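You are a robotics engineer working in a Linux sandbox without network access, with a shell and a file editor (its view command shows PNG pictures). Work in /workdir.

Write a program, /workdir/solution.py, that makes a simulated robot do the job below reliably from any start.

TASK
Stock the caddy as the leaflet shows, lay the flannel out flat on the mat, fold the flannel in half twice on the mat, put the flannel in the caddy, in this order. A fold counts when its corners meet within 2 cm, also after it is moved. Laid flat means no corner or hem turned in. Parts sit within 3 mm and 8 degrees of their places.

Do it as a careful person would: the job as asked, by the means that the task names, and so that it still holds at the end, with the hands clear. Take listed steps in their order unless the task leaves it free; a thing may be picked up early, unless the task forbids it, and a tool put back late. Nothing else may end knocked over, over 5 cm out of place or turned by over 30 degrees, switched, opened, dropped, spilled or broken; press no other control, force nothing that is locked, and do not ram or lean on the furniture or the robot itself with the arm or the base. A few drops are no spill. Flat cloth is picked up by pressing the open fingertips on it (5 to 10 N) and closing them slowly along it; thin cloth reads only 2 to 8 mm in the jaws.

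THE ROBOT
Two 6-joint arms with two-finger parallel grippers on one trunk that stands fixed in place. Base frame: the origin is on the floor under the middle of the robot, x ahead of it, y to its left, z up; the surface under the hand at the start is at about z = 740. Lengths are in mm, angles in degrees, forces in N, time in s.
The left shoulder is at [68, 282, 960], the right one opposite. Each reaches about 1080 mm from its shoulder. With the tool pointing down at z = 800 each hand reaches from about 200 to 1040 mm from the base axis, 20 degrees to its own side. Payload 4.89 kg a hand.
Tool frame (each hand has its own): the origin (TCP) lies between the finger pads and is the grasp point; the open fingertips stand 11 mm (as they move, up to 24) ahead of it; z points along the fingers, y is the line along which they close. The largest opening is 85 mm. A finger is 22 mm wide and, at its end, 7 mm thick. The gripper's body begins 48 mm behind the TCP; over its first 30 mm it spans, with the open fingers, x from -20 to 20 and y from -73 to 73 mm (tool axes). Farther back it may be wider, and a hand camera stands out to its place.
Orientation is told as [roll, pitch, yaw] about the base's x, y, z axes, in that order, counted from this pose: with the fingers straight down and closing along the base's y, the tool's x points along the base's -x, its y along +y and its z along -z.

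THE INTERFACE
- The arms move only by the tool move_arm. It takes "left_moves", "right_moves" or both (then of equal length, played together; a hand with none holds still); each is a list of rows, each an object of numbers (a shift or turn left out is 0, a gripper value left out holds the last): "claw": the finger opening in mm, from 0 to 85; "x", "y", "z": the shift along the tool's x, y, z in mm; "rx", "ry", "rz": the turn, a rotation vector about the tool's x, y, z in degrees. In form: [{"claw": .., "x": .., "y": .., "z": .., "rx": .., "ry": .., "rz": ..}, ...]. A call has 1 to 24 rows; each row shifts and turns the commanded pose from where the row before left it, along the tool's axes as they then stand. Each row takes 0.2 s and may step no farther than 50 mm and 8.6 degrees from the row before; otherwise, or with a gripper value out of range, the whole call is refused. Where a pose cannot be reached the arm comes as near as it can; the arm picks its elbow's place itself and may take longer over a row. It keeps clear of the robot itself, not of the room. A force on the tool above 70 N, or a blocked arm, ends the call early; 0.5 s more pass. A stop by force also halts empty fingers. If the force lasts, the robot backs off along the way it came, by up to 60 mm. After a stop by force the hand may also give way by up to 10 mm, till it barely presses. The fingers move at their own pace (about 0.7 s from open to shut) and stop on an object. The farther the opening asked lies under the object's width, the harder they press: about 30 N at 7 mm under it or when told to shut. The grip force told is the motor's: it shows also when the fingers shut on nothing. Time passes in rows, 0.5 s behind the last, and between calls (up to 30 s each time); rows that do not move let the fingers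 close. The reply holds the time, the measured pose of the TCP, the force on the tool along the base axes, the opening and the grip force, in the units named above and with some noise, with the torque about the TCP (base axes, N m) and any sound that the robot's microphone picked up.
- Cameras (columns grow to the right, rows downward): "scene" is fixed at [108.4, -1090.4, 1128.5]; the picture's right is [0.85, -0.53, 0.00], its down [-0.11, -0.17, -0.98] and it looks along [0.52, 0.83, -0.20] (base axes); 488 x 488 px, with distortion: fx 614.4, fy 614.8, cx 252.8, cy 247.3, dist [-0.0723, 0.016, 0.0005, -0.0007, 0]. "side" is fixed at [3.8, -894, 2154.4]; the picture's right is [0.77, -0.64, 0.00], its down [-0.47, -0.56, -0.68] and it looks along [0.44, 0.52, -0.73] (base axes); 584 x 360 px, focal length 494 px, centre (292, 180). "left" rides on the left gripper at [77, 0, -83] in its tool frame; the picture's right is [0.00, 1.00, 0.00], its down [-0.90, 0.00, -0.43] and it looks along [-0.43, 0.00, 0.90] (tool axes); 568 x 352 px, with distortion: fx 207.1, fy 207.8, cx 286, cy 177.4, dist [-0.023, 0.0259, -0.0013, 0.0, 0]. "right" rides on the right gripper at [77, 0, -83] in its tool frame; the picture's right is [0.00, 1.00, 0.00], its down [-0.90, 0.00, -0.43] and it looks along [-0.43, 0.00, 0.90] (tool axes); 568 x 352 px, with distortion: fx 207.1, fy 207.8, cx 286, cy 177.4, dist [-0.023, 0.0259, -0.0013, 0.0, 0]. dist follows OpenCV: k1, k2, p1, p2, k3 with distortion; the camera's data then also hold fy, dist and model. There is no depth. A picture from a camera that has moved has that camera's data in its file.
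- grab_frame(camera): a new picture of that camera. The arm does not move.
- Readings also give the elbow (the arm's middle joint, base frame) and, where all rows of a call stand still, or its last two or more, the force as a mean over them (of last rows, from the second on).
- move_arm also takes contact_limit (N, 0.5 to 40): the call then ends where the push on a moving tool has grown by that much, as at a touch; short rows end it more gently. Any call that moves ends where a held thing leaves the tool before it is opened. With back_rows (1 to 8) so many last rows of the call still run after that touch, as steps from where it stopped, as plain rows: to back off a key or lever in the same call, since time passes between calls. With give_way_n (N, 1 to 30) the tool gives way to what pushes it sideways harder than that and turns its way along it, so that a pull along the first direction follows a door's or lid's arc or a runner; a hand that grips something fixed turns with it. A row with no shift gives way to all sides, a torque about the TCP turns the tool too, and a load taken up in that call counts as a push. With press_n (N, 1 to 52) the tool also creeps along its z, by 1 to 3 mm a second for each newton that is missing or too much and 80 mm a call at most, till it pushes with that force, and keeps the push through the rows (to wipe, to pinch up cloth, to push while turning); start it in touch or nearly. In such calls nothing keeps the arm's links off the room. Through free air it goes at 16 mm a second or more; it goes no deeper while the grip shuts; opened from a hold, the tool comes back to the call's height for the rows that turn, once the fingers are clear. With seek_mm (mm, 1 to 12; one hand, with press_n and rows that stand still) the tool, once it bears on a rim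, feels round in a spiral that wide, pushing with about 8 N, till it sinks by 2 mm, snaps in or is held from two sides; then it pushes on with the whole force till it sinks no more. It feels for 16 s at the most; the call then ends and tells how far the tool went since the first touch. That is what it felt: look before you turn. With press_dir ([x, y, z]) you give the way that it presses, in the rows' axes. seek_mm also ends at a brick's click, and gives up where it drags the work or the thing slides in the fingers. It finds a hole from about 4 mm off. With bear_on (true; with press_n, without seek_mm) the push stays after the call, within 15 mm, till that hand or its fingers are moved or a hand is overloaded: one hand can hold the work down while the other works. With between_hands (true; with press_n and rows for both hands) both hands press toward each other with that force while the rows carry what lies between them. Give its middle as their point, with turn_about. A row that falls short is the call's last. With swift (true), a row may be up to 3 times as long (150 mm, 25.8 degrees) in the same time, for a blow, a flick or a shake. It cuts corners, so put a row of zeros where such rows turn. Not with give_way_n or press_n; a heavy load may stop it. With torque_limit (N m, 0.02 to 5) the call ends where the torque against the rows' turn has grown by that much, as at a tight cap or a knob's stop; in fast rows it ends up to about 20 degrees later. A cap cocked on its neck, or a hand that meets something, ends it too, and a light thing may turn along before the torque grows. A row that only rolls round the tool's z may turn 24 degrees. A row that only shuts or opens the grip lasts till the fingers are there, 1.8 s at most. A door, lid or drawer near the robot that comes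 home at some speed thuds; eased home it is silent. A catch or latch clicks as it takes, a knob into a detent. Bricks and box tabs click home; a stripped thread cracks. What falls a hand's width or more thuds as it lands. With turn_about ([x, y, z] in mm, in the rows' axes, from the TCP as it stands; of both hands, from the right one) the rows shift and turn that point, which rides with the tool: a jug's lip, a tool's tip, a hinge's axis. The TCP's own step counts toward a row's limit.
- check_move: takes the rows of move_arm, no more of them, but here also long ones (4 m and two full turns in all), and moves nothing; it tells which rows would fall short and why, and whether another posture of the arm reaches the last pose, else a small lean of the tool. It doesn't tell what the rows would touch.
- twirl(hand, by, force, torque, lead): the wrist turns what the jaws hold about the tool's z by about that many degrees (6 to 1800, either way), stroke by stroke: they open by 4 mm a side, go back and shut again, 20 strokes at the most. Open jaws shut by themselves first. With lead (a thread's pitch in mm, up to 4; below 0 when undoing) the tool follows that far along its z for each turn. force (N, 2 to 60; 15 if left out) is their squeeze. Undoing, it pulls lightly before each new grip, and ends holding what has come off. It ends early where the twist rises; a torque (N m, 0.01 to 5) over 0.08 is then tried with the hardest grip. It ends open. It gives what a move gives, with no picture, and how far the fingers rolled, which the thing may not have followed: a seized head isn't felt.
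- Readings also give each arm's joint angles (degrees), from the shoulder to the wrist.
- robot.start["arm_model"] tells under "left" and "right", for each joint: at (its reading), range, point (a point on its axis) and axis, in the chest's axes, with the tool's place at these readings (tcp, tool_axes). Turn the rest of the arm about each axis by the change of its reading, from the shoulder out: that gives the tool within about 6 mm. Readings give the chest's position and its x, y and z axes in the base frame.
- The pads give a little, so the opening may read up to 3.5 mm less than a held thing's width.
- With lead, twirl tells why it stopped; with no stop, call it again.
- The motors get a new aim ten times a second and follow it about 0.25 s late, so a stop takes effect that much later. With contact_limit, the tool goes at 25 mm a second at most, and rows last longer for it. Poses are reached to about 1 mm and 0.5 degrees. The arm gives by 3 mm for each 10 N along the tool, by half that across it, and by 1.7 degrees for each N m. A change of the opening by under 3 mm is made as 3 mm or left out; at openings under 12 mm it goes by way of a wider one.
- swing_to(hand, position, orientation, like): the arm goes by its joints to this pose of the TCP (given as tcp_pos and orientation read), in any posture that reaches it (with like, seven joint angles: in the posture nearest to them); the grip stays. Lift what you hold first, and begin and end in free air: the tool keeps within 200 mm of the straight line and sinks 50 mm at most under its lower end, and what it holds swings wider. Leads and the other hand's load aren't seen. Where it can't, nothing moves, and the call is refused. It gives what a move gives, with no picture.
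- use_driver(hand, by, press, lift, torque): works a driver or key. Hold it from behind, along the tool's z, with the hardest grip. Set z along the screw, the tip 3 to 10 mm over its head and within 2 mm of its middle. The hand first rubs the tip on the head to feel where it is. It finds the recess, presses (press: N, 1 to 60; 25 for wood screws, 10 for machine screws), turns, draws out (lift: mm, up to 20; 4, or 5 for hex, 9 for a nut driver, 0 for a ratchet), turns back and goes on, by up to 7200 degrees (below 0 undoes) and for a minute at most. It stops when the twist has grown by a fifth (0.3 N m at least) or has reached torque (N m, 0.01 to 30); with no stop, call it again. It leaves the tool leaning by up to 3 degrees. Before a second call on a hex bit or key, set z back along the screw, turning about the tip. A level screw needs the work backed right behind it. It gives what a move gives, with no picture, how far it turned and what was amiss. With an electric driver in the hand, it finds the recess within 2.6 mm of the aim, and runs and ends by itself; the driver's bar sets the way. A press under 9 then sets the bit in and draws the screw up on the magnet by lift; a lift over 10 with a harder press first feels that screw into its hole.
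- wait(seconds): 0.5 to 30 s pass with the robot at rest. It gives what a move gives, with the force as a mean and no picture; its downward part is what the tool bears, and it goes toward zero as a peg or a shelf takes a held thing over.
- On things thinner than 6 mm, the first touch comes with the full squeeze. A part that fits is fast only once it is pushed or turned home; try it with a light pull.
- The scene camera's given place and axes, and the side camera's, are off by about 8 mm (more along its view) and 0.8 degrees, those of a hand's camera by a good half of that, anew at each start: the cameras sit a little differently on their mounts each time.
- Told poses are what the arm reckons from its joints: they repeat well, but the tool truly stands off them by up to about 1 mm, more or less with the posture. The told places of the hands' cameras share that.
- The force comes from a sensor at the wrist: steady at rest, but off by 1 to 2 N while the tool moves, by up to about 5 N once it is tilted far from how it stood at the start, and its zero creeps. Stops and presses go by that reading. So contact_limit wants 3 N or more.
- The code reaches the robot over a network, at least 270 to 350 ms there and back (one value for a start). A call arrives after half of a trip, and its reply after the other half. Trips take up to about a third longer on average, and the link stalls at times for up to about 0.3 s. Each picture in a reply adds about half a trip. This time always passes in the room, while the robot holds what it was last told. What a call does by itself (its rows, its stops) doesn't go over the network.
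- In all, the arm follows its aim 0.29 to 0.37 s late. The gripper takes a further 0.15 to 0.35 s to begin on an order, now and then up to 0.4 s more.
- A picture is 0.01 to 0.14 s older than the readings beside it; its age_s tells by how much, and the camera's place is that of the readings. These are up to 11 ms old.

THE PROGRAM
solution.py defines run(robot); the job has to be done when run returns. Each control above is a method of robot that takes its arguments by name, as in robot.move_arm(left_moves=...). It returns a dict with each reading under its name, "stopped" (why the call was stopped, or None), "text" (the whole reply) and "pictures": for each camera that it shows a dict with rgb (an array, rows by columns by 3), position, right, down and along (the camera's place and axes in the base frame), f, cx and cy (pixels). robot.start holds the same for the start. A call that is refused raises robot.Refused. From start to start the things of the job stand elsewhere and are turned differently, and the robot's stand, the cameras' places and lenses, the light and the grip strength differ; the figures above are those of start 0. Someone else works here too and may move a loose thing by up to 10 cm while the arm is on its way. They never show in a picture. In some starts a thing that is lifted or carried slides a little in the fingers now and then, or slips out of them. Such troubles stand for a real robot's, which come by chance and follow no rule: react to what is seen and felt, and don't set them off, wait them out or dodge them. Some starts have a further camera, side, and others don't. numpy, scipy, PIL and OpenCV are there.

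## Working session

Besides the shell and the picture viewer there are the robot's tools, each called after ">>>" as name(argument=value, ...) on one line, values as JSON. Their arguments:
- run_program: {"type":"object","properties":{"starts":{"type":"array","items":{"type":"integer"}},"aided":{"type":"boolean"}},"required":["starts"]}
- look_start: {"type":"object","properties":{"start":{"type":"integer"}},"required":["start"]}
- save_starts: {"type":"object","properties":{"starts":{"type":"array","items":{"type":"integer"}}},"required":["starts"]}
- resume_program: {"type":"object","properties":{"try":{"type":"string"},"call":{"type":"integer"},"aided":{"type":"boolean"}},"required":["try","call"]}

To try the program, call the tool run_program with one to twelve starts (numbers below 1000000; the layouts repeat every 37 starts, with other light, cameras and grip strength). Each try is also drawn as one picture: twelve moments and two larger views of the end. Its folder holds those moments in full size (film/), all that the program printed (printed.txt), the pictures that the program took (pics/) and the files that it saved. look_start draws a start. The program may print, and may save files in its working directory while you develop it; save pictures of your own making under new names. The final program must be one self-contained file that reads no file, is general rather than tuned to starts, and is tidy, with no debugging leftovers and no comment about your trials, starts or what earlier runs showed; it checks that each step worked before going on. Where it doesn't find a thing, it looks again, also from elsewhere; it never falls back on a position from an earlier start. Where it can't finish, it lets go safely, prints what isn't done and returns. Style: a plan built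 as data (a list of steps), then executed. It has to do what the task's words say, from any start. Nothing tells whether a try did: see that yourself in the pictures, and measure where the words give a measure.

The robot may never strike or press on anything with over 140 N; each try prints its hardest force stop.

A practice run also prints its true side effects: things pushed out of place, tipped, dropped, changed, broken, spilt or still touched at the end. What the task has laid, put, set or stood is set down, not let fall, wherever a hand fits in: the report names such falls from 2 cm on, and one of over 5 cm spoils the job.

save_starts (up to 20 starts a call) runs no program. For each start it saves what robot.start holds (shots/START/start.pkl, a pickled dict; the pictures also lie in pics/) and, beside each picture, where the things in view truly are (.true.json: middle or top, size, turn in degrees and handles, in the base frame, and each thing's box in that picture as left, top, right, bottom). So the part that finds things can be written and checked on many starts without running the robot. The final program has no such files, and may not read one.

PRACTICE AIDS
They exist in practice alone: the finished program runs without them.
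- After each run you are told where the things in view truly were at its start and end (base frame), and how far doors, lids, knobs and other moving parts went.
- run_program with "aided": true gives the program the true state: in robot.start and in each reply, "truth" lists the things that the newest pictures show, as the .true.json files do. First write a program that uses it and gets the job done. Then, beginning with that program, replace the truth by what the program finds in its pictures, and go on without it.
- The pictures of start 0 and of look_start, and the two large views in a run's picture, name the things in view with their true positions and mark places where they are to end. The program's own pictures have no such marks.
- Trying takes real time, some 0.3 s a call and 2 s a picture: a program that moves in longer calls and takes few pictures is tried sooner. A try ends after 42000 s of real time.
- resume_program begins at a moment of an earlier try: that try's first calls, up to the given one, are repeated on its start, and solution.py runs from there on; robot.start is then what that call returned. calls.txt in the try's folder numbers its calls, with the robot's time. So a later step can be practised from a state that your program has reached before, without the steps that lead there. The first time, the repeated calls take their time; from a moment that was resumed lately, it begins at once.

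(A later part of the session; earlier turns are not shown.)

```bash
cd /workdir; cat src/e_stock.py; cat dev/exp4.py
```

```text
# ---------------------------------------------------------------- planning grasps

JAW_PLAY, RELEASE_PLAY = 12.0, 4.0
TILTS = (0, 8, 16, 24, 32, 45, 58, 90)
REGRASP_SPOT = (-50.0, 0.0)


class Hold(NamedTuple):
    """How a hand holds a part: the tool's frame in the part's frame, and the width between the pads."""
    hand: str
    grip: np.ndarray
    width: float

    def pose(self, part_frame):
        return pose_of(part_frame @ self.grip)


class Goal(NamedTuple):
    """Where a part is to be set down: a spot of the caddy, the level of its foot, its stance and the rim it has to pass."""
    spot: tuple
    level: float
    stance: int
    rim: float

    def place(self, bench):
        return bench.in_caddy(self.spot) + [0, 0, -90 * (self.stance > 0)]


@lru_cache
def hand_points(width, play):
    """Points on the outside of the gripper and its camera, in the tool's frame."""
    tip, inner = tip_ahead(width), (width + play) / 2
    profile = ((0, 7, 11), (6, 10, 7), (11, 13.5, 7), (20, 7, 11), (25, 13.5, 7), (38, 15, 14), (48, 22, 14))
    points = [(x, y, tip - back) for back, thick, half in profile for x in (-half, 0, half) for y in (inner, inner + thick)]
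    points += [(x, y, z) for x in (-20, 0, 20) for y in np.linspace(0, 52 + inner / 2, 6) for z in (-48, -78)]
    points += [(x, y, -110) for x, y in 45 * heading(np.arange(0, 181, 30)).T]
    points += [(84 + x, y, -90 + z) for x, z in 26 * heading(np.arange(0, 360, 45)).T for y in (0, 20)]
    return np.vstack([points, np.array(points) * [1, -1, 1]])


def clearance(points, blocks):
    return min([points[:, 2].min() - TABLE] + [np.maximum(block.gap(points), points[:, 2] - block.top).min() for block in blocks])


def grips(kind):
    """The ways to grip a part, apart from its symmetry: merit, the tool's frame in the part's, width."""
    for tilt, sign, side in itertools.product(TILTS, (1, -1), range(2 - kind.round)):
        for depth in ((19.0, 14.0, 9.0) if tilt < 90 else (kind.size[2] / 2,)) * (tilt > 0 or sign > 0):
            axes, width = turn_matrix("z", 90 * side) @ lean_matrix((sign * tilt, 0)) @ TOOL_DOWN, kind.size[1 - side]
            past_axis = 6.0 * (kind.round or tilt == 90) * at_height(axes[:2, 2], 0)
            tips = (kind.size[2] / 2 - depth) * UP + past_axis
            yield 0.6 * min(depth, 19), frame(tips - tip_ahead(width) * axes[:, 2], axes), width


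def symmetries(kind):
    """The turns after which a part looks the same, but for the pot's label."""
    flips = (0,) if kind is POT else (0, 180)
    spins = np.arange(0, 360, 10 if kind.round else 180)
    return [frame(np.zeros(3), turn_matrix("z", spin) @ turn_matrix("x", flip)) for flip in flips for spin in spins]


def pose_merit(hand, tool, width, play, blocks):
    """How good it is to have the tool there; minus infinity if it cannot be."""
    if abs(tool[2, 1]) > 0.05 or tool[2, 2] > -0.5:
        return -np.inf
    q = pose_of(tool)
    postures = [Posture(hand, shifted(q, rise * UP)) for rise in (0, 100)]
    if abs(q[5]) > 135 or postures[0].wrist[0] > 950 or not all(posture.fine(12) for posture in postures):
        return -np.inf
    room, tilt = clearance(np.vstack([carried(tool, hand_points(width, play)), postures[0].underside()]), blocks), norm(q[3:5])
    if room < -1.5:
        return -np.inf
    return 3 * min(room, 6) + 0.2 * min(room, 20) - 15 * (room < 0) - abs(q[5]) / 45 - 0.1 * tilt - (tilt / 18) ** 2


def plan_carry(bench, part, goal):
    """The best hold that suits both the part's place and the goal, and the part's frame at the goal in the caddy's frame."""
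    blocks = bench.blocks(part) + [Block(bench.caddy, CADDY_SIZE, TRAY_FLOOR), Block(bench.mat, MAT_SIZE, MAT_TOP)]
    end, turns = part.kind.frame(goal.place(bench), goal.level, goal.stance), symmetries(part.kind)
    label_turned = (1 - np.eye(len(turns))) * 12 * (part.kind is POT and part.stance == 0)
    best = (-np.inf, None)
    for (bonus, grip, width), hand in itertools.product(grips(part.kind), HANDS[::-1]):
        puts = [bonus + pose_merit(hand, end @ turn @ grip, width, RELEASE_PLAY, blocks) for turn in turns]
        if max(puts) + 22 > best[0]:
            merits = np.add.outer([pose_merit(hand, part.frame @ turn @ grip, width, JAW_PLAY, blocks) for turn in turns], puts) - label_turned
            if merits.max() > best[0]:
                pick, put = (turns[k] for k in np.unravel_index(merits.argmax(), merits.shape))
                best = (merits.max(), (Hold(hand, pick @ grip, width), np.linalg.inv(level_frame(bench.caddy)) @ end @ put @ pick.T))
    return best[1]


def plan_route(bench, part):
    """The next goal of a part, with its plan: the seat, or else the tray, from where a new hold brings it further."""
    goals = [Goal(part.seat, part.kind.seat_level, 0, PIN_TOP if part.kind is DRUM else RACK_TOP),
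             Goal(REGRASP_SPOT, TRAY_FLOOR, 0, TRAY_FLOOR)]
    if part.stance:
        goals.append(Goal(REGRASP_SPOT, TRAY_FLOOR, part.stance, TRAY_FLOOR))
    for goal in goals:
        plan = plan_carry(bench, part, goal)
        if plan:
            return goal, *plan
    raise Failed(f"no hold brings the {part.kind.name} to its seat")


def cruise_height(bench, part, hold, start, end):
    """The least height of the TCP at which hand and part pass clear of everything between the two poses."""
    points = np.vstack([hand_points(hold.width, 0.0), carried(np.linalg.inv(hold.grip), part.kind.shape()[:, :3])])
    way = [start + share * (end - start) for share in np.linspace(0, 1, 25)]
    swept, blocks = np.vstack([at_height(q, 0) + points @ tool_axes(q).T for q in way]), bench.blocks(part)
    tops = np.max([np.where(block.gap(swept) < 12, block.top, TRAY_FLOOR) for block in blocks], axis=0)
    return max((tops - swept[:, 2]).max() + 12, end[2])


# ---------------------------------------------------------------- stocking

PARKED = {"left": pose((640, 480, 1000)), "right": pose((640, -420, 1000))}
SURVEY_MIDDLES = {"left": (730.0, 250.0), "right": (730.0, -170.0)}
SURVEY_STATIONS = (((0, 0, 1000), 0, (0, 0)), ((20, -90, 960), 55, (0, 18)), ((110, -30, 940), 100, (8, 0)), ((-70, 0, 930), 0, (32, 0)),
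                   ((20, 90, 960), -55, (0, -18)), ((110, 30, 940), -100, (8, 0)), ((60, 0, 960), 0, (-15, 0)))
PART_RANGE = ((830.0, -150.0), (290.0, 480.0))
SAFE_FOOT = TABLE + 85
PECKS = ((0, 0), (2.4, 0), (-2.4, 0), (0, 2), (0, -2), (0, 0), (4.8, 0), (-4.8, 0))
RING = np.vstack([1.1 * heading(np.arange(0, 361, 45)).T, (0, 0)])


class Stocker:
    """Finds the things on the table and puts the parts into the caddy."""

    def __init__(self, rig, bench):
        self.rig, self.bench = rig, bench

    def tour(self, offset=(0.0, 0.0)):
        """Pictures of the table from all round."""
        views = []
        self.rig.move({hand: [at_least(self.rig.aim[hand], 930)] for hand in HANDS}, claw=dict.fromkeys(HANDS, 85))
        for point, yaw, lean in SURVEY_STATIONS:
            self.rig.move({hand: [pose(at_height(np.add(SURVEY_MIDDLES[hand], offset), 0) + point, yaw, lean)] for hand in HANDS})
            views += [self.rig.look(hand) for hand in HANDS]
        return views

    def survey(self):
        """Calibrate the cameras, and find mat, caddy and parts."""
        rig, bench = self.rig, self.bench
        for offset in ((0, 0), (-40, 70), (-40, -70)):
            views = self.tour(offset)
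            fingers = [FingerView([view for view in views if view.hand == hand]) for hand in HANDS]
            places = [footprint(views, size) for size in (MAT_SIZE, CADDY_SIZE)]
            found = all(place is not None for place in places) and calibrate(views, fingers, *places)
            if found:
                rig.mounts, bench.mat, bench.caddy = found
                rig.eyes = {view.hand: view.told for view in fingers}
                for view in views:
                    view.mount(rig.mounts[view.hand])
                bench.learn_table(views)
                bench.read_rack(views)
                for part in bench.parts:
                    bench.search(part, views, *PART_RANGE)
                return
        raise Failed("the mat and the caddy were not found")

    def make_room(self, hand):
        """Park the other hand."""
        other = HANDS[1 - HANDS.index(hand)]
        if norm(self.rig.aim[other] - PARKED[other]) > 10:
            self.rig.move({other: [at_least(self.rig.aim[other], 930), PARKED[other]]})

    def look_round(self, spot):
        """Three pictures of a spot of the table, from different sides."""
        hand, views = "right" if spot[1] < 60 else "left", []
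        self.make_room(hand)
        for yaw in (-60.0, 0.0, 60.0):
            q = leant_to_reach(hand, at_height(spot[:2] - 50 * heading(yaw), 920), yaw)
            self.rig.move({hand: [at_least(self.rig.aim[hand], 900), q]}, claw={hand: 85})
            views.append(self.rig.look(hand))
        return views

    def find_caddy(self, views):
        """Bring the caddy's place up to date, also if it has been moved."""
        bench = self.bench
        if not bench.refit_caddy(views, bench.part_blocks(None)):
            views = self.tour()
            place = footprint(views, CADDY_SIZE)
            if place is None or not bench.refit_caddy(views, [], place):
                raise Failed("the caddy was not found")

    def find_part(self, part):
        """Look for a part that is not where it was: first round that place, then all over the table."""
        last, part.place, part.seated = part.place, None, False
        if last is not None and self.bench.search(part, self.look_round(last), last, (170, 170)):
            return
        views = self.tour()
        self.find_caddy(views)
        if not self.bench.search(part, views, *PART_RANGE):
            raise Failed(f"the {part.kind.name} was not found")

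    def holds(self, hold):
        return -4.5 < self.rig.opening(hold.hand) - hold.width < 2.5

    def release(self, hand, opening):
        self.rig.grip({hand: [opening]})
        self.rig.move({hand: [shifted(self.rig.aim[hand], 12 * UP), at_least(self.rig.aim[hand], 870)]})

    def pick(self, part, hold):
        """Take the part; returns the hold as the camera measures it."""
        rig, bench, hand, views = self.rig, self.bench, hold.hand, []
        self.make_room(hand)
        for rise, least in ((95, 880), (42, 838)):
            seen, over = part.place, at_least(shifted(hold.pose(part.frame), rise * UP), least)
            rig.move({hand: [over] if views else [at_least(rig.aim[hand], least), over]}, claw={hand: 85})
            views.append(rig.look(hand))
            if not bench.refit(part, views) or norm(part.place[:2] - seen[:2]) > 8:
                raise Mishap
        q = hold.pose(part.frame)
        rig.grip({hand: [hold.width + JAW_PLAY]})
        rig.move({hand: [shifted(q, min(27.0, part.block.top - part.level) * UP)]})
        blocked = rig.move({hand: [q]}, contact_limit=5.0)
        if not blocked:
            rig.grip({hand: [0]})
        if blocked or not self.holds(hold):
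            self.release(hand, hold.width + JAW_PLAY)
            raise Mishap
        miss = np.linalg.inv(part.frame @ hold.grip) @ rig.tool(hand)
        rig.look(hand)  #D
        log("   miss", miss[:3, 3].round(2).tolist(), np.degrees(miss[0, 2]))  #D
        return hold._replace(grip=hold.grip @ frame(miss[:3, 3] * [1, 0, 1], turn_matrix("y", np.degrees(miss[0, 2]))))

    def carry(self, part, hold, path, **options):
        """Move the held part, and make sure that it is still there."""
        self.rig.move({hold.hand: path}, **options)
        if not self.holds(hold):
            part.place = self.rig.aim[hold.hand][:3].copy()
            self.release(hold.hand, hold.width + JAW_PLAY)
            raise Mishap

    def put_back(self, part, hold):
        """Set the held part down where it came from."""
        home = hold.pose(part.frame)
        height = home[2] + SAFE_FOOT - part.level
        self.carry(part, hold, [at_least(self.rig.aim[hold.hand], height), at_least(home, height), shifted(home, 15 * UP)])
        self.carry(part, hold, [shifted(home, -3 * UP)], contact_limit=4.0)
        self.release(hold.hand, hold.width + JAW_PLAY)

    def put(self, part, hold, goal, end):
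        """Carry the held part to the goal, where its frame in the caddy's is to be end, and set it down."""
        rig, bench, hand = self.rig, self.bench, hold.hand

        def aim(rise, ahead=0.0, aside=0.0):
            q = hold.pose(level_frame(bench.caddy) @ end)
            return shifted(q, at_height(ahead * heading(q[5]) + aside * heading(q[5] + 90), rise))

        def sees_caddy(near=None):
            view = rig.look(hand)
            blocks = bench.part_blocks(part) + [part.kind.block_round(view.tool @ np.linalg.inv(hold.grip))]
            return bench.refit_caddy([view], blocks, near=near)

        def short():
            return rig.pose(hand)[2] - aim(0)[2]

        entry = goal.rim - goal.level + 9
        height = cruise_height(bench, part, hold, rig.aim[hand], aim(entry))
        self.carry(part, hold, [at_least(rig.aim[hand], height), at_least(aim(0), height)], step=40)
        if not sees_caddy():
            log("CADDY LOST")  #D
            self.put_back(part, hold)
            self.find_caddy(self.tour())
            raise Mishap
        self.carry(part, hold, [at_least(aim(0), height), aim(entry)], step=30)
        for count, offset in enumerate(PECKS):
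            if count % 5 == 0:
                sees_caddy(goal.spot)
            over = aim(max(entry, short()), *offset)
            self.carry(part, hold, [over, aim(-3, *offset)], contact_limit=4.0)
            log("SHORT", short(), offset, rig.force(hand), rig.reading[hand + "_wrist_torque"])  #D
            if short() > 10:
                self.carry(part, hold, [aim(short(), *spot) for spot in RING + offset], press_n=5.0, press_dir=downward(over))
                log("SHORT ring", short())  #D
            if 2 < short() < 17:
                self.carry(part, hold, [aim(-3, *offset)], contact_limit=8.0)
                log("SHORT+", short())  #D
            if short() < 10:
                break
            self.carry(part, hold, [shifted(rig.aim[hand], 5 * UP)])
        else:
            self.put_back(part, hold)
            raise Mishap
        rig.look(hand)  #D
        self.release(hand, hold.width + RELEASE_PLAY)
        part.place, part.level, part.stance, part.seated = goal.place(bench), goal.level, goal.stance, goal.spot == part.seat
        rig.grip({hand: [85]})
        if not self.rests(part, [rig.look(hand)]) and not self.rests(part, self.look_round(part.place)):
            log("NOT SEEN")  #D
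            raise Mishap

    def rests(self, part, views):
        """Whether the pictures show the part where it was set down."""
        bench = self.bench
        bench.refit_caddy(views, bench.part_blocks(None))
        quality, place, _ = bench.match(part, views, part.place, part.stance)
        log("check", quality, (place - part.place)[:2])  #D
        return quality > 0.55 and norm((place - part.place)[:2]) < (3 if part.seated else 8)

    def stock(self, index):
        """Seat one part."""
        part = self.bench.parts[index]
        lost = part.place is None
        for attempt in range(8):
            if lost:
                self.find_part(part)
            goal, hold, end = plan_route(self.bench, part)
            log("STOCK", part.kind.name, part.place, part.stance, goal, hold.hand, hold.pose(part.frame), hold.pose(level_frame(self.bench.caddy) @ end))  #D
            try:
                self.put(part, self.pick(part, hold), goal, end)
                lost = False
            except Mishap:
                print("mishap", part.kind.name, self.rig.reading["t"])  #D
                lost = True
            if part.seated:
                return
        raise Failed(f"the {part.kind.name} could not be seated")


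def run(robot):
    rig, bench = Rig(robot), Bench()
    stocker = Stocker(rig, bench)
    try:
        stocker.survey()
        for index in range(6):
            try:
                stocker.stock(index)
            except Failed as e:
                print("FAILED", e)
    finally:
        pickle.dump(_PICS, open("pics.pkl", "wb"))
```

```bash
cd /workdir; sed -n 35,126p dev/exp9.py; cat dev/lc.sh; cat dev/ovs.py; cat dev/pq.py; cat dev/lib.py; ls dev
```

```text
def middle_fold(f, ends, yaws, least, line, goal, trailing, leans, force=5.0, opening=40.0, inset=11.0, two=False):
    rig = f.rig
    along = bearing(ends["left"] - ends["right"])
    spots = {"right": ends["right"] + inset * heading(along), "left": ends["left"] - (15 if two else inset) * heading(along)}

    def over(hand, rise):
        if two and hand == "left":
            return pose(at_height(spots[hand], MAT_TOP + 4 + rise + tip_ahead(opening)), along - 90, -2 * heading(along))
        return leant_to_reach(hand, at_height(spots[hand], MAT_TOP + 4 + rise), along + yaws[hand], tip_ahead(opening), along if hand == "right" else along + 180, least[hand])

    f.go({h: [at_least(rig.aim[h], 900), over(h, 130), over(h, 45), over(h, 15), over(h, 0)] for h in HANDS}, claw=dict.fromkeys(HANDS, opening))
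    for h in HANDS:
        if two and h == "left":
            rig.send({h: [{"claw": w, "y": y} for w, y in ((40, 0), (40, 0), (40, 0), (30, -3.5), (20, -3.5), (10, -3.5), (0, -3.5), (0, 0), (0, 0))]}, press_n=7.0)
            rig.aim[h] = rig.pose(h)
        else:
            rig.grip({h: opening * np.array([1, 1, 1, 0.6, 0.3, 0, 0])}, press_n=force, press_dir=downward(rig.aim[h]))
        rig.move({h: [shifted(rig.aim[h], 3 * UP)]})
        log("PINCHED", h, rig.opening(h))
        rig.look(h)
    span = f.span()
    start = {h: rig.aim[h].copy() for h in HANDS}
    origin = f.fingertips("right")[:2]

    def poses(point, rise, turned, leant):
        angle = along + turned * (line - along)
        return {h: reaching(h, at_height(point + (h == "left") * span * heading(angle), MAT_TOP + rise), start[h][5] + angle - along,
                            (1 - turned) * start[h][3:5] + leant * np.array(leans[h])) for h in HANDS}

    f.follow([poses(origin, 80, 0, 0), poses(origin, 160, 0, 0)], step=25)
    rig.look("scene"); rig.look("left")
    u = heading(line + trailing)
    f.follow([poses((origin + goal + 170 * u) / 2, 160, 0.5, 0.5), poses(goal + 170 * u, 150, 1, 1)], step=25)
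    f.follow([poses(goal + 125 * u, 110, 1, 1), poses(goal + 60 * u, 55, 1, 1 if two else 0.7), poses(goal, 12 if two else 8, 1, 1 if two else 0.3)], step=20)
    rig.look("scene")
    for h in HANDS: rig.look(h)
    rig.grip(dict.fromkeys(HANDS, [16]))
    way = [poses(goal - 20 * u, rise + 4 * two, 1, 1 if two else 0.3) for rise in (7, 60, 140)]
    f.go({h: [w[h] for w in way] for h in HANDS}, step=20)
    return f.overview()


def stow(f, c):
    rig, bench = f.rig, f.bench
    f.go({"right": [PARKED["right"]]})
    f.take({"left": Tip(c[2], f.yaw + 225)}, bite=24.0)
    yaw = rig.aim["left"][5]

    def over_tray(ahead, rise):
        return reaching("left", at_height(bench.in_caddy(TRAY_MIDDLE + ahead * heading(45)), TRAY_FLOOR + rise), yaw)

    here = f.fingertips("left")
    f.carry({"left": [reaching("left", here + way, yaw) for way in ((-25, -25, 100), (-60, -60, 240))] + [over_tray(-100, 240)] * 4}, step=25)
    rig.look("scene")
    f.carry({"left": [over_tray(-100, 200), over_tray(-40, 160), over_tray(40, 70), over_tray(75, 12)]}, step=20)
    rig.look("left")
    rig.grip({"left": [30]})
    f.go({"left": [over_tray(75, 80), over_tray(30, 220)]}, claw={"left": 30})
    rig.grip({"left": [85]})
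    log("STOWED")
    rig.look("left")


def run(robot):
    robot.start.update(robot.wait(seconds=0.5))
    rig, bench = Rig(robot), Bench()
    f = Folder(rig, bench)
    try:
        rig.mounts = {k: np.array(v) for k, v in STATE1["mounts"].items()}
        rig.eyes = {k: np.array(v) for k, v in STATE1["eyes"].items()}
        bench.mat, bench.caddy = np.array(STATE1["mat"]), np.array(STATE1["caddy"])
        log("calibration 1", [0] * 12 + STATE1["mat"])
        rig.grip({"left": [40], "right": [40]})
        rig.move({"left": [shifted(rig.aim["left"], (-20, 20, 60))], "right": [shifted(rig.aim["right"], (-20, -20, 80))]})
        outline = f.overview()
        c = square_of(outline, f.yaw)
        log("SQUARE", c.round().tolist())
        outline = middle_fold(f, {"right": (c[0] + c[1]) / 2, "left": (c[2] + c[3]) / 2}, {"left": 0, "right": 0}, {"left": 0, "right": 0}, 6.0, f.on_mat(HOME + (5, 8))[:2], 90, {"left": (0, 15), "right": (20, 35)})
        c = square_of(outline, f.yaw)
        log("SQUARE", c.round().tolist())
        outline = middle_fold(f, {"right": (c[0] + c[1]) / 2, "left": (c[2] + c[3]) / 2}, {"left": -180, "right": -180}, {"left": 0, "right": 35}, 90.0, f.on_mat(HOME + (10, 10))[:2], -90, {"left": (15, -8), "right": (15, 32)}, force=7.0, two=True)
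        c = square_of(outline, f.yaw)
        log("SQUARE", c.round().tolist())
        stow(f, c)
    except (Mishap, Failed, robot.Refused):
        where()
        log(__import__("sys").exc_info()[1])
        rig.look("scene")
    finally:
        pickle.dump(_PICS, open("pics.pkl", "wb"))
#!/bin/bash
# compact cloth log
awk '/^OVERVIEW/{ov=1;next} /^   pic/{ if(ov){printf "\nov%s:%s",$2,$NF; ov=0}; next} /^   t /{ if($0 ~ /press_n.: 5/){n=split($0,a," "); printf " %s",a[n-1]} if ($0 ~ /force|block|left the/) printf " [[%s]]",substr($0,1,120); next} /^PINCH/{printf " P%s",substr($2,1,1)} /^TAIL/{printf " tail%d",$NF} /^SPAN/{printf " span%d",$2} /^STRETCH/{printf " st%d",$2} /^LAY/{printf " lay%d",$2} /^SLIDE/{printf " sl%d",$2} /^(MISHAP|LOST|SHORT|GOALS|FOLDED|STOW)/{printf " %s",$0}' runs/$1/log.txt | sed 's/np.float64//g; s/  */ /g' | cut -c1-${2:-230}; echo
# top views of the overview pictures: ovs.py cols half scale runs...
from lib import *
import numpy as np, cv2, re
g=load('src/a_core.py','src/b_fit.py','src/d_bench.py','src/c_see.py'); globals().update(g)
ims=[]; half=int(sys.argv[2]); sc=float(sys.argv[3])
for a in sys.argv[4:]:
    r,*sel=a.split(':'); P=pics(r); L=open(f'../runs/{r}/log.txt').read().split('\n')
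    cal=eval(re.search(r'calibration \S+ (\[.*\])','\n'.join(L)).group(1)); m=np.array(cal[12:14])+[-20,-20]
    I=[int(L[k+1].split()[1]) for k,l in enumerate(L) if l.startswith('OVERVIEW')]
    I=eval('I['+sel[0].replace('~',':')+']') if sel else I[1:]
    for i in np.atleast_1d(I):
        v=view(g,P[i]); pts=grid(m,(half,half),1/sc,745.)
        im=v.sample(v.rgb,pts)[::-1,::-1]
        im=np.ascontiguousarray(np.clip(im*230/np.percentile(im[...,0],97),0,255).astype(np.uint8))
        px=lambda q:(int(sc*(half-(q[1]-m[1]))),int(sc*(half-(q[0]-m[0]))))
        fl=[t for t in P[i]['truth'] or [] if t['name']=='flannel']
        if fl:
            for k,p in enumerate(np.array(fl[0]['own_corners'])):
                u=px(v.position+(p-v.position)*(745-v.position[2])/(p[2]-v.position[2]))
                cv2.circle(im,u,2,(255,0,0),-1); cv2.putText(im,f"{k}:{int(p[2]-743)}",(u[0]+3,u[1]-3),0,0.35,(0,255,255),1)
        k0=[k for k,l in enumerate(L) if l.startswith(f'   pic {i} ')][0]
        for l in L[k0+1:]:
            if l.startswith('OVERVIEW'): break
            if l.startswith('PINCH'):
                q=np.array(re.findall(r'\[(.*?)\]',l)[1].split(),float); cv2.circle(im,px(q),6,(0,0,255) if 'left' in l else (0,160,0),1)
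        cv2.putText(im,f"{r[9:]}/{i} {fl[0]['lies_open'] if fl else ''}",(3,im.shape[0]-5),0,0.4,(255,255,255),1)
        ims.append(im)
mont(ims,'/workdir/v/a.png',int(sys.argv[1]),1.0)
# usage: pq.py out-cols scale crop run:idx,idx run:idx ...   (crop: c = centre crop, f = full)
import sys,pickle
sys.path.insert(0,'/workdir/dev')
from mont import mont
import numpy as np
from PIL import Image, ImageDraw
cols,sc,crop=int(sys.argv[1]),float(sys.argv[2]),sys.argv[3]
ims=[]
for a in sys.argv[4:]:
    run,idx=a.split(':')
    P=pickle.load(open(f'/workdir/runs/{run}/pics.pkl','rb'))
    I=[]
    for t in idx.split(','):
        if '-' in t[1:]: x,y=t.split('-'); I+=list(range(int(x),int(y)+1))
        else: I.append(int(t))
    for i in I:
        if i>=len(P): continue
        im=Image.fromarray(P[i]['rgb'])
        if P[i]['cam'] in('left','right'):
            im=im.rotate(180)
            if crop=='c': im=im.crop((142,50,422,270))
        elif crop=='c': im=im.crop((130,120,410,340))
        else: im=im.crop((0,60,488,412))
        ImageDraw.Draw(im).text((3,im.size[1]-12),f"{run[8:]} {i} {P[i]['cam']}",fill=(255,60,60))
        ims.append(np.array(im))
mont(ims,'/workdir/v/a.png',cols,sc)
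import os,sys,pickle
sys.path.insert(0,'/workdir/dev')
from mont import mont
def load(*files):
    g={}
    cwd=os.getcwd(); os.chdir('/tmp')
    exec(compile("\n".join(open('/workdir/'+f).read() for f in files),'sol','exec'),g)
    os.chdir(cwd)
    return g
def pics(run): return pickle.load(open(f'/workdir/runs/{run}/pics.pkl','rb'))
def corners(p):
    import numpy as np
    return np.array([t for t in p['truth'] if t['name']=='flannel'][0]['own_corners'])
def view(g,p):
    r=g['Rig'].__new__(g['Rig']); r.reading=p['reading']; h=p['cam'] if p['cam'] in ('left','right') else 'left'
    v=g['View'](p,h,p['tool'] if 'tool' in p else r.tool(h),r.opening(h))
    if p.get('mount') is not None: v.mount(p['mount'])
    return v
def true(P):
    T={}
    for p in P:
        for t in p['truth'] or []: T.setdefault(t['name'],[]); (t not in T[t['name']]) and T[t['name']].append(t)
    return T
base0.py
build.sh
c_see_v1.txt
c_see_v2.txt
c_see_v3.txt
cam.py
chain.py
chain2.py
exp1.py
exp10.py
exp11.py
exp12.py
exp2.py
exp3.py
exp4.py
exp5.py
exp6.py
exp7.py
exp8.py
exp9.py
f_fold_v1.txt
f_fold_v2.txt
f_fold_v3.txt
f_fold_v4.txt
f_fold_v5.txt
hp.py
lc.sh
lg.sh
lib.py
log.txt
mock.py
mont.py
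mounts.pkl
ov.py
ovs.py
pm.py
pq.py
pz.py
sh.py
t1.py
t10.py
t11.py
t12.py
t13.py
t14.py
t15.py
t16.py
t17.py
t18.py
t2.py
t20.py
t21.py
t22.py
t23.py
t24.py
t25.py
t26.py
t27.py
t28.py
t29.py
t3.py
t30.py
t31.py
t32.py
t33.py
t34.py
t35.py
t36.py
t37.py
t38.py
t39.py
t4.py
t40.py
t5.py
t6.py
t7.py
t8.py
t9.py
tv.py
xc.py
zc.py
```

```bash
cd /workdir; for s in 0 1 3 5 6 8 9 13 14 15 18 24; do echo "== $s"; dev/lc.sh 021_start$s 170; done 2>&1 | head -150; ls runs | tr '\n' ' ' | cut -c1-1500
```

```text
== 0

ov14:0.18 Pl o4.0 tail0 tail299 Pl o6.1 tail0 tail238 Pl o4.3 tail0 tail281 Pl o4.7 tail0 tail302 MISHAP spread:1504 < open_up:1459
ov55:0.32 Pl o4.0 tail0 tail401 Pl o4.3 tail0 tail374 Pr o4.0 st380 lay0
ov79:0.56 Pl o1.1 span249 [[ t 406.7 w 47 n 21 stopped in row 21 (left hand): the held thing left the tool; the commanded pose is now the measure]] SHORT stopped in row 2
ov82:0.21 MISHAP run:1603 < spread:1497

== 1

ov14:0.18 Pl o4.7 tail0 tail302 Pl o2.5 tail0 tail419 Pr o2.5 st427 lay0
ov38:0.42
ov39:0.39 Pl o0.0 LOST MISHAP spread:1504 < open_up:1479 < take:1308 < carry:1274
ov42:0.25 Pl o2.5 tail0 tail392 Pr o3.1 st419 lay0
ov56:0.45
ov57:0.45 Pl o5.9 span245 st242 st241 lay0
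ov68:0.79 MISHAP run:1603 < spread:1497

== 3

ov14:0.18 Pl o2.8 tail0 tail331 Pr o2.8 st367 lay0
ov25:0.47 Pl o2.0 span264 st282 st282 lay0
ov34:0.76 Pr o2.8 Pl o1.6 st280 st278 lay0
ov45:0.86 Pr o3.6 Pl o2.4 st250 st257 lay0
ov56:0.82 Pr o2.8 Pl o2.0 st231 st231 lay0
ov67:0.76 MISHAP run:1603 < spread:1497

== 5

ov14:0.16 Pl o5.5 tail0 tail288 Pl o8.1 tail0 tail343 Pr o2.2 st364 lay0
ov32:0.43 Pl o2.2 span247 st265 st264 lay0
ov41:0.66 Pr o5.2 Pl o3.7 st288 st295 lay0
ov52:0.7 Pr o1.9 Pl o2.2 st259 st256 lay0
ov63:0.91 MISHAP run:1603 < spread:1497

== 6

ov14:0.18 Pl o6.0 tail0 tail300 Pl o3.9 tail0 tail260 Pl o6.0 tail0 tail366 Pr o2.8 st393 lay0
ov39:0.45 Pl o3.2 span249 st253 st251 lay0
ov47:0.45 Pl o2.8 tail0 tail404 Pl o7.1 tail0 tail328 Pr o3.2 st334 lay0
ov65:0.5 Pl o2.3 span225 st236 st234 lay0
ov73:0.77 MISHAP run:1603 < spread:1497

== 8

ov14:0.18 Pl o2.8 tail0 tail323 Pl o2.8 tail0 tail273 Pl o5.3 tail0 tail312 Pl o3.2 tail0 tail383 Pr o2.1 st411 lay0
ov58:0.45 Pl o5.3 span268 st272 st270 lay0
ov69:0.46 MISHAP run:1603 < spread:1497

== 9

ov14:0.16 Pl o2.9 tail0 tail330 Pr o3.1 st366 lay0
ov28:0.28
ov29:0.27 SHORT fell short MISHAP spread:1504 < open_up:1479 < take:1298 < go:1267
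ov30:0.19 Pl o2.9 tail0 tail413 Pr o1.9 st429 lay0
ov44:0.46
ov45:0.46 Pl o3.1 span273 st277 [[ t 303.9 w 14 n 3 stopped in row 3 (left hand): the held thing left the tool; the commanded pose is now the measured ]] SHORT stopped in
ov55:0.24 MISHAP run:1603 < spread:1497

== 13

ov14:0.17 Pl o6.4 tail0 tail327 Pr o2.3 st344 lay0
ov28:0.56 Pl o4.8 span260 st264 st264 lay0
ov40:0.71 Pr o3.2 Pl o2.1 st305 st305 lay0
ov54:0.76 Pr o3.9 Pl o3.9 st255 st255 lay0
ov68:0.78 MISHAP run:1603 < spread:1497

== 14

ov14:0.19 Pl o6.7 tail0 tail327 Pr o9.6 st340 lay0
ov25:0.41 Pl o1.5 span265 st297 st302 lay0
ov33:0.69 Pr o2.2 Pl o4.4 st256 st255 lay0
ov44:0.93 Pr o4.4 Pl o30.7 LOST MISHAP spread:1508 < draw_over_edge:1413 < follow:1360 < carry:1274
ov49:0.28 MISHAP run:1603 < spread:1497

== 15

ov14:0.17 Pl o4.4 tail0 tail359 Pr o4.0 st373 lay0
ov28:0.43 Pl o2.0 span271 st268 st266 lay0
ov40:0.51 Pl o2.4 tail0 tail398 Pl o4.8 tail0 tail317 Pl o2.0 tail0 tail342 Pr o2.4 st347 lay0
ov74:0.43 Pl o7.6 span263 st267 st266 lay0
ov86:0.79 MISHAP run:1603 < spread:1497

== 18

ov14:0.18 Pl o3.6 tail0 tail308 Pl o1.5 tail0 tail424 Pr o2.0 st425 lay0
ov32:0.49
ov33:0.49 Pl o8.4 span262 st259 st259 lay0
ov42:0.47 Pl o4.1 tail0 tail402 Pr o8.0 st423 lay0
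ov53:0.47
ov54:0.47 Pl o5.2 span260 st264 st261 lay0
ov63:0.88 MISHAP run:1603 < spread:1497

== 24

ov14:0.18 Pl o3.2 tail0 tail268 Pl o5.1 tail0 tail422 Pl o3.5 tail0 tail336 Pr o9.9 st365 lay0
ov48:0.5 Pl o2.9 span220 st231 st229 lay0
ov59:0.79 MISHAP run:1603 < spread:1497

003_start0 004_start0 005_start0 005_start10 005_start4 005_start5 006_start0 006_start10 006_start11 006_start14 006_start2 006_start20 006_start22 006_start5 007_start0 007_start1 007_start14 007_start17 007_start3 007_start8 008_start1 009_start1 010_start1 011_start1 012_start0 012_start14 012_start20 012_start22 012_start3 012_start8 013_start0 013_start1 013_start15 013_start22 013_start24 013_start3 014_start0 014_start1 014_start14 014_start15 014_start22 014_start24 015_start0 015_start1 015_start13 015_start14 015_start15 015_start18 015_start2 015_start22 015_start24 015_start25 015_start6 015_start8 016_start0 016_start1 016_start13 016_start14 016_start17 016_start18 016_start2 016_start24 016_start3 016_start5 016_start8 016_start9 017_start1 018_start0 018_start1 018_start13 018_start14 018_start17 018_start18 018_start2 018_start24 018_start3 018_start5 018_start8 018_start9 019_start0 019_start1 019_start13 019_start14 019_start15 019_start18 019_start24 019_start3 019_start5 019_start6 019_start8 019_start9 020_start1 021_start0 021_start1 021_start13 021_start14 021_start15 021_start18 021_start24 021_start3 021_start5 021_start6 021_start8 021_start9 022_start1 023_start1 024_start1 025_start1 026_start1 027_start1 028_start1 029_start1 030_start1 031_start1 032_start1 033_start1 034_start1 035_start1 036_start1 037_start1 
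```

```bash
cd /workdir/dev; python ovs.py 6 230 0.55 021_start0:2 021_start1:2~ 021_start3:1~ 021_start5:1~ 021_start13:1~ 021_start14:1~4 021_start18:4~
```

```text
(no output)
```

View /workdir/v/a.png

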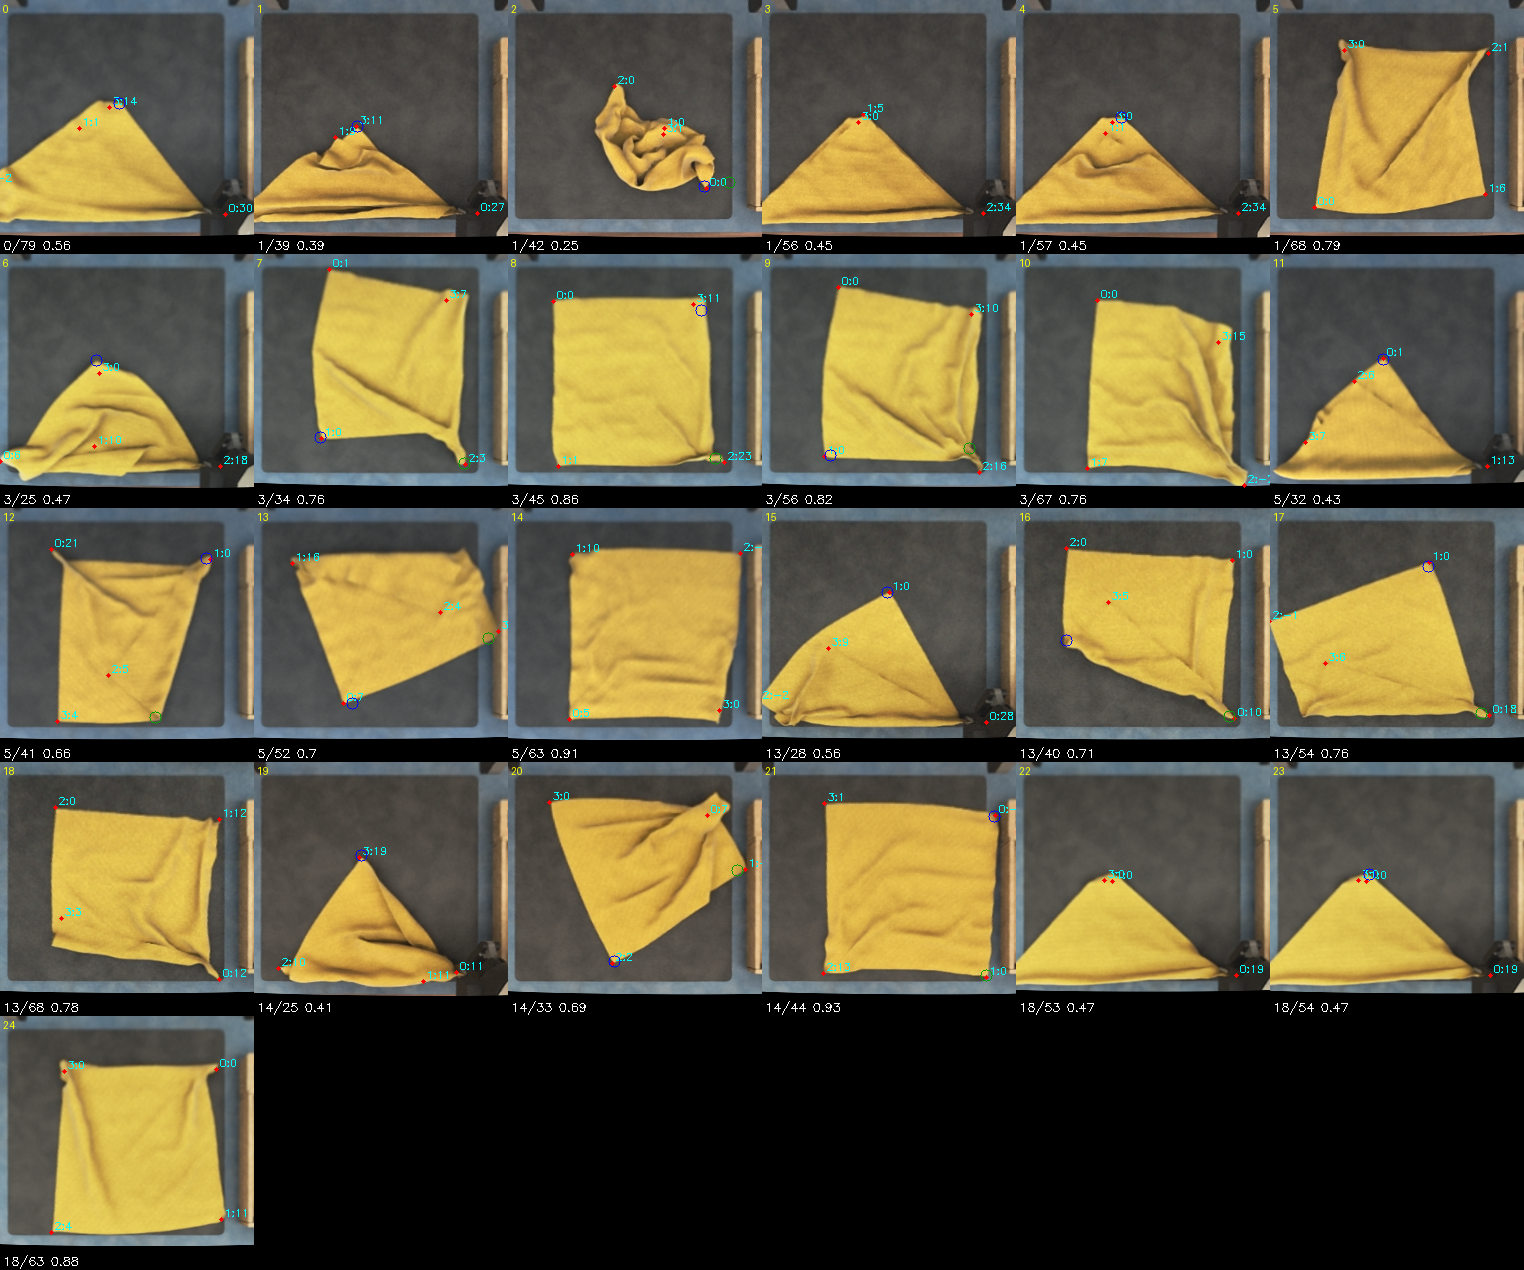

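```bash
cd /workdir; for r in 033 034 035 036 037; do echo "== $r"; grep -E "^   pic|SADDLE|HEM|SPAN|EDGE" runs/${r}_start1/log.txt | cut -c1-130 | head -22; done
```

```text
== 033
   pic 0 left [[661, 290, 744], [971, 299, 764], [972, 315, 743], [659, 287, 743]] 764.0 0.5
   pic 1 left [[666, 289, 744], [969, 295, 763], [971, 315, 743], [659, 287, 743]] 763.0 0.51
HEM 152.34 142.02
   pic 2 left [[666, 289, 744], [968, 295, 764], [971, 315, 743], [659, 287, 743]] 764.0 0.51
   pic 3 left [[681, 306, 743], [956, 300, 766], [971, 315, 743], [659, 287, 743]] 766.0 0.49
SADDLE 4.0
   pic 4 right [[681, 306, 743], [956, 300, 766], [971, 315, 743], [659, 287, 743]] 766.0 0.49
EDGE 1.58
SPAN 112.68
   pic 5 scene [[711, 330, 743], [932, 308, 760], [971, 311, 743], [659, 287, 743]] 819.0 0.48
== 034
   pic 0 left [[661, 290, 744], [971, 299, 764], [972, 315, 743], [659, 287, 743]] 764.0 0.5
   pic 1 left [[666, 289, 745], [969, 295, 763], [971, 315, 743], [659, 287, 743]] 763.0 0.51
HEM 156.51 156.65
   pic 2 left [[666, 289, 745], [967, 295, 766], [971, 315, 743], [659, 287, 743]] 766.0 0.51
   pic 3 left [[676, 299, 744], [948, 306, 767], [957, 324, 743], [671, 297, 743]] 767.0 0.48
SADDLE 0.9
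   pic 4 right [[676, 299, 744], [948, 306, 767], [957, 324, 743], [671, 297, 743]] 767.0 0.48
EDGE 2.04
SPAN 122.15
   pic 5 scene [[690, 282, 745], [942, 290, 759], [947, 310, 743], [687, 283, 743]] 814.0 0.41
== 035
   pic 0 left [[661, 290, 744], [971, 299, 764], [972, 315, 743], [659, 287, 743]] 764.0 0.5
   pic 1 left [[666, 289, 745], [969, 295, 763], [971, 315, 743], [659, 287, 743]] 763.0 0.51
HEM 156.51 156.48
   pic 2 left [[666, 289, 745], [967, 295, 766], [971, 315, 743], [659, 287, 743]] 766.0 0.51
   pic 3 left [[680, 300, 744], [954, 303, 766], [957, 324, 743], [673, 298, 743]] 766.0 0.48
SADDLE 3.7
   pic 4 right [[680, 300, 744], [954, 303, 766], [957, 324, 743], [673, 298, 743]] 766.0 0.48
EDGE -0.97
SPAN 123.67
   pic 5 scene [[701, 313, 744], [936, 316, 759], [933, 333, 743], [695, 311, 743]] 825.0 0.41
== 036
   pic 0 left [[661, 290, 744], [971, 299, 764], [972, 315, 743], [659, 287, 743]] 764.0 0.5
   pic 1 left [[666, 289, 745], [969, 295, 763], [971, 315, 743], [659, 287, 743]] 763.0 0.51
HEM 156.51 156.48
   pic 2 left [[666, 289, 745], [967, 295, 765], [971, 315, 743], [659, 287, 743]] 765.0 0.51
   pic 3 left [[677, 291, 745], [942, 302, 769], [955, 324, 743], [673, 292, 743]] 769.0 0.46
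   pic 4 right [[677, 291, 745], [942, 302, 769], [955, 324, 743], [673, 292, 743]] 769.0 0.46
SADDLE 1.9 1.9
SPAN 118.93
   pic 5 left [[705, 301, 744], [925, 305, 759], [935, 322, 743], [696, 298, 743]] 825.0 0.39
   pic 6 scene [[806, 313, 777], [848, 302, 790], [811, 300, 763], [810, 312, 761]] 919.0 0.09
   pic 7 left [[805, 313, 777], [848, 302, 790], [810, 300, 763], [809, 312, 761]] 919.0 0.09
   pic 8 left [[789, 310, 743], [798, 297, 769], [815, 303, 743], [807, 315, 747]] 773.0 0.24
   pic 9 right [[789, 310, 743], [798, 297, 769], [815, 303, 743], [807, 315, 747]] 773.0 0.24
   pic 10 left [[789, 310, 743], [795, 298, 766], [815, 304, 743], [807, 315, 746]] 769.0 0.25
== 037
   pic 0 left [[661, 290, 744], [971, 299, 764], [972, 315, 743], [659, 287, 743]] 764.0 0.5
   pic 1 left [[665, 289, 744], [969, 295, 763], [971, 315, 743], [659, 287, 743]] 763.0 0.51
HEM 156.51 156.68
   pic 2 left [[665, 289, 744], [967, 295, 767], [971, 315, 743], [659, 287, 743]] 767.0 0.51
   pic 3 left [[678, 301, 744], [950, 311, 764], [950, 331, 743], [671, 297, 743]] 765.0 0.47
   pic 4 right [[678, 297, 744], [949, 307, 765], [949, 330, 743], [671, 295, 743]] 769.0 0.45
SADDLE 2.5 5.3
SPAN 116.46
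   pic 5 left [[697, 297, 745], [928, 309, 758], [923, 333, 743], [682, 294, 743]] 825.0 0.4
   pic 6 scene [[795, 315, 774], [850, 304, 779], [806, 325, 776], [805, 308, 750]] 921.0 0.09
   pic 7 left [[797, 315, 774], [858, 303, 780], [811, 326, 775], [808, 307, 750]] 921.0 0.09
   pic 8 left [[798, 311, 743], [809, 290, 767], [799, 322, 743], [822, 305, 743]] 770.0 0.25
   pic 9 right [[798, 311, 743], [809, 290, 767], [799, 322, 743], [822, 305, 743]] 770.0 0.25
   pic 10 left [[798, 311, 743], [805, 295, 766], [799, 322, 743], [822, 305, 743]] 769.0 0.26
   pic 11 left [[798, 311, 743], [805, 296, 766], [799, 322, 743], [822, 305, 743]] 769.0 0.26
   pic 12 left [[798, 311, 743], [801, 293, 765], [799, 316, 743], [822, 305, 743]] 769.0 0.23
   pic 13 right [[798, 311, 743], [801, 293, 765], [799, 316, 743], [822, 305, 743]] 769.0 0.23
EDGE 3.1 3.1
   pic 14 scene [[774, 307, 816], [813, 291, 847], [783, 307, 832], [777, 303, 804]] 979.0 0.09
   pic 15 left [[774, 307, 816], [812, 292, 847], [782, 307, 832], [774, 303, 804]] 979.0 0.09
   pic 16 left [[836, 32, 747], [858, 15, 778], [857, 31, 747], [842, 22, 747]] 780.0 0.23
   pic 17 right [[836, 32, 747], [858, 15, 778], [857, 31, 747], [842, 22, 747]] 780.0 0.23
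```

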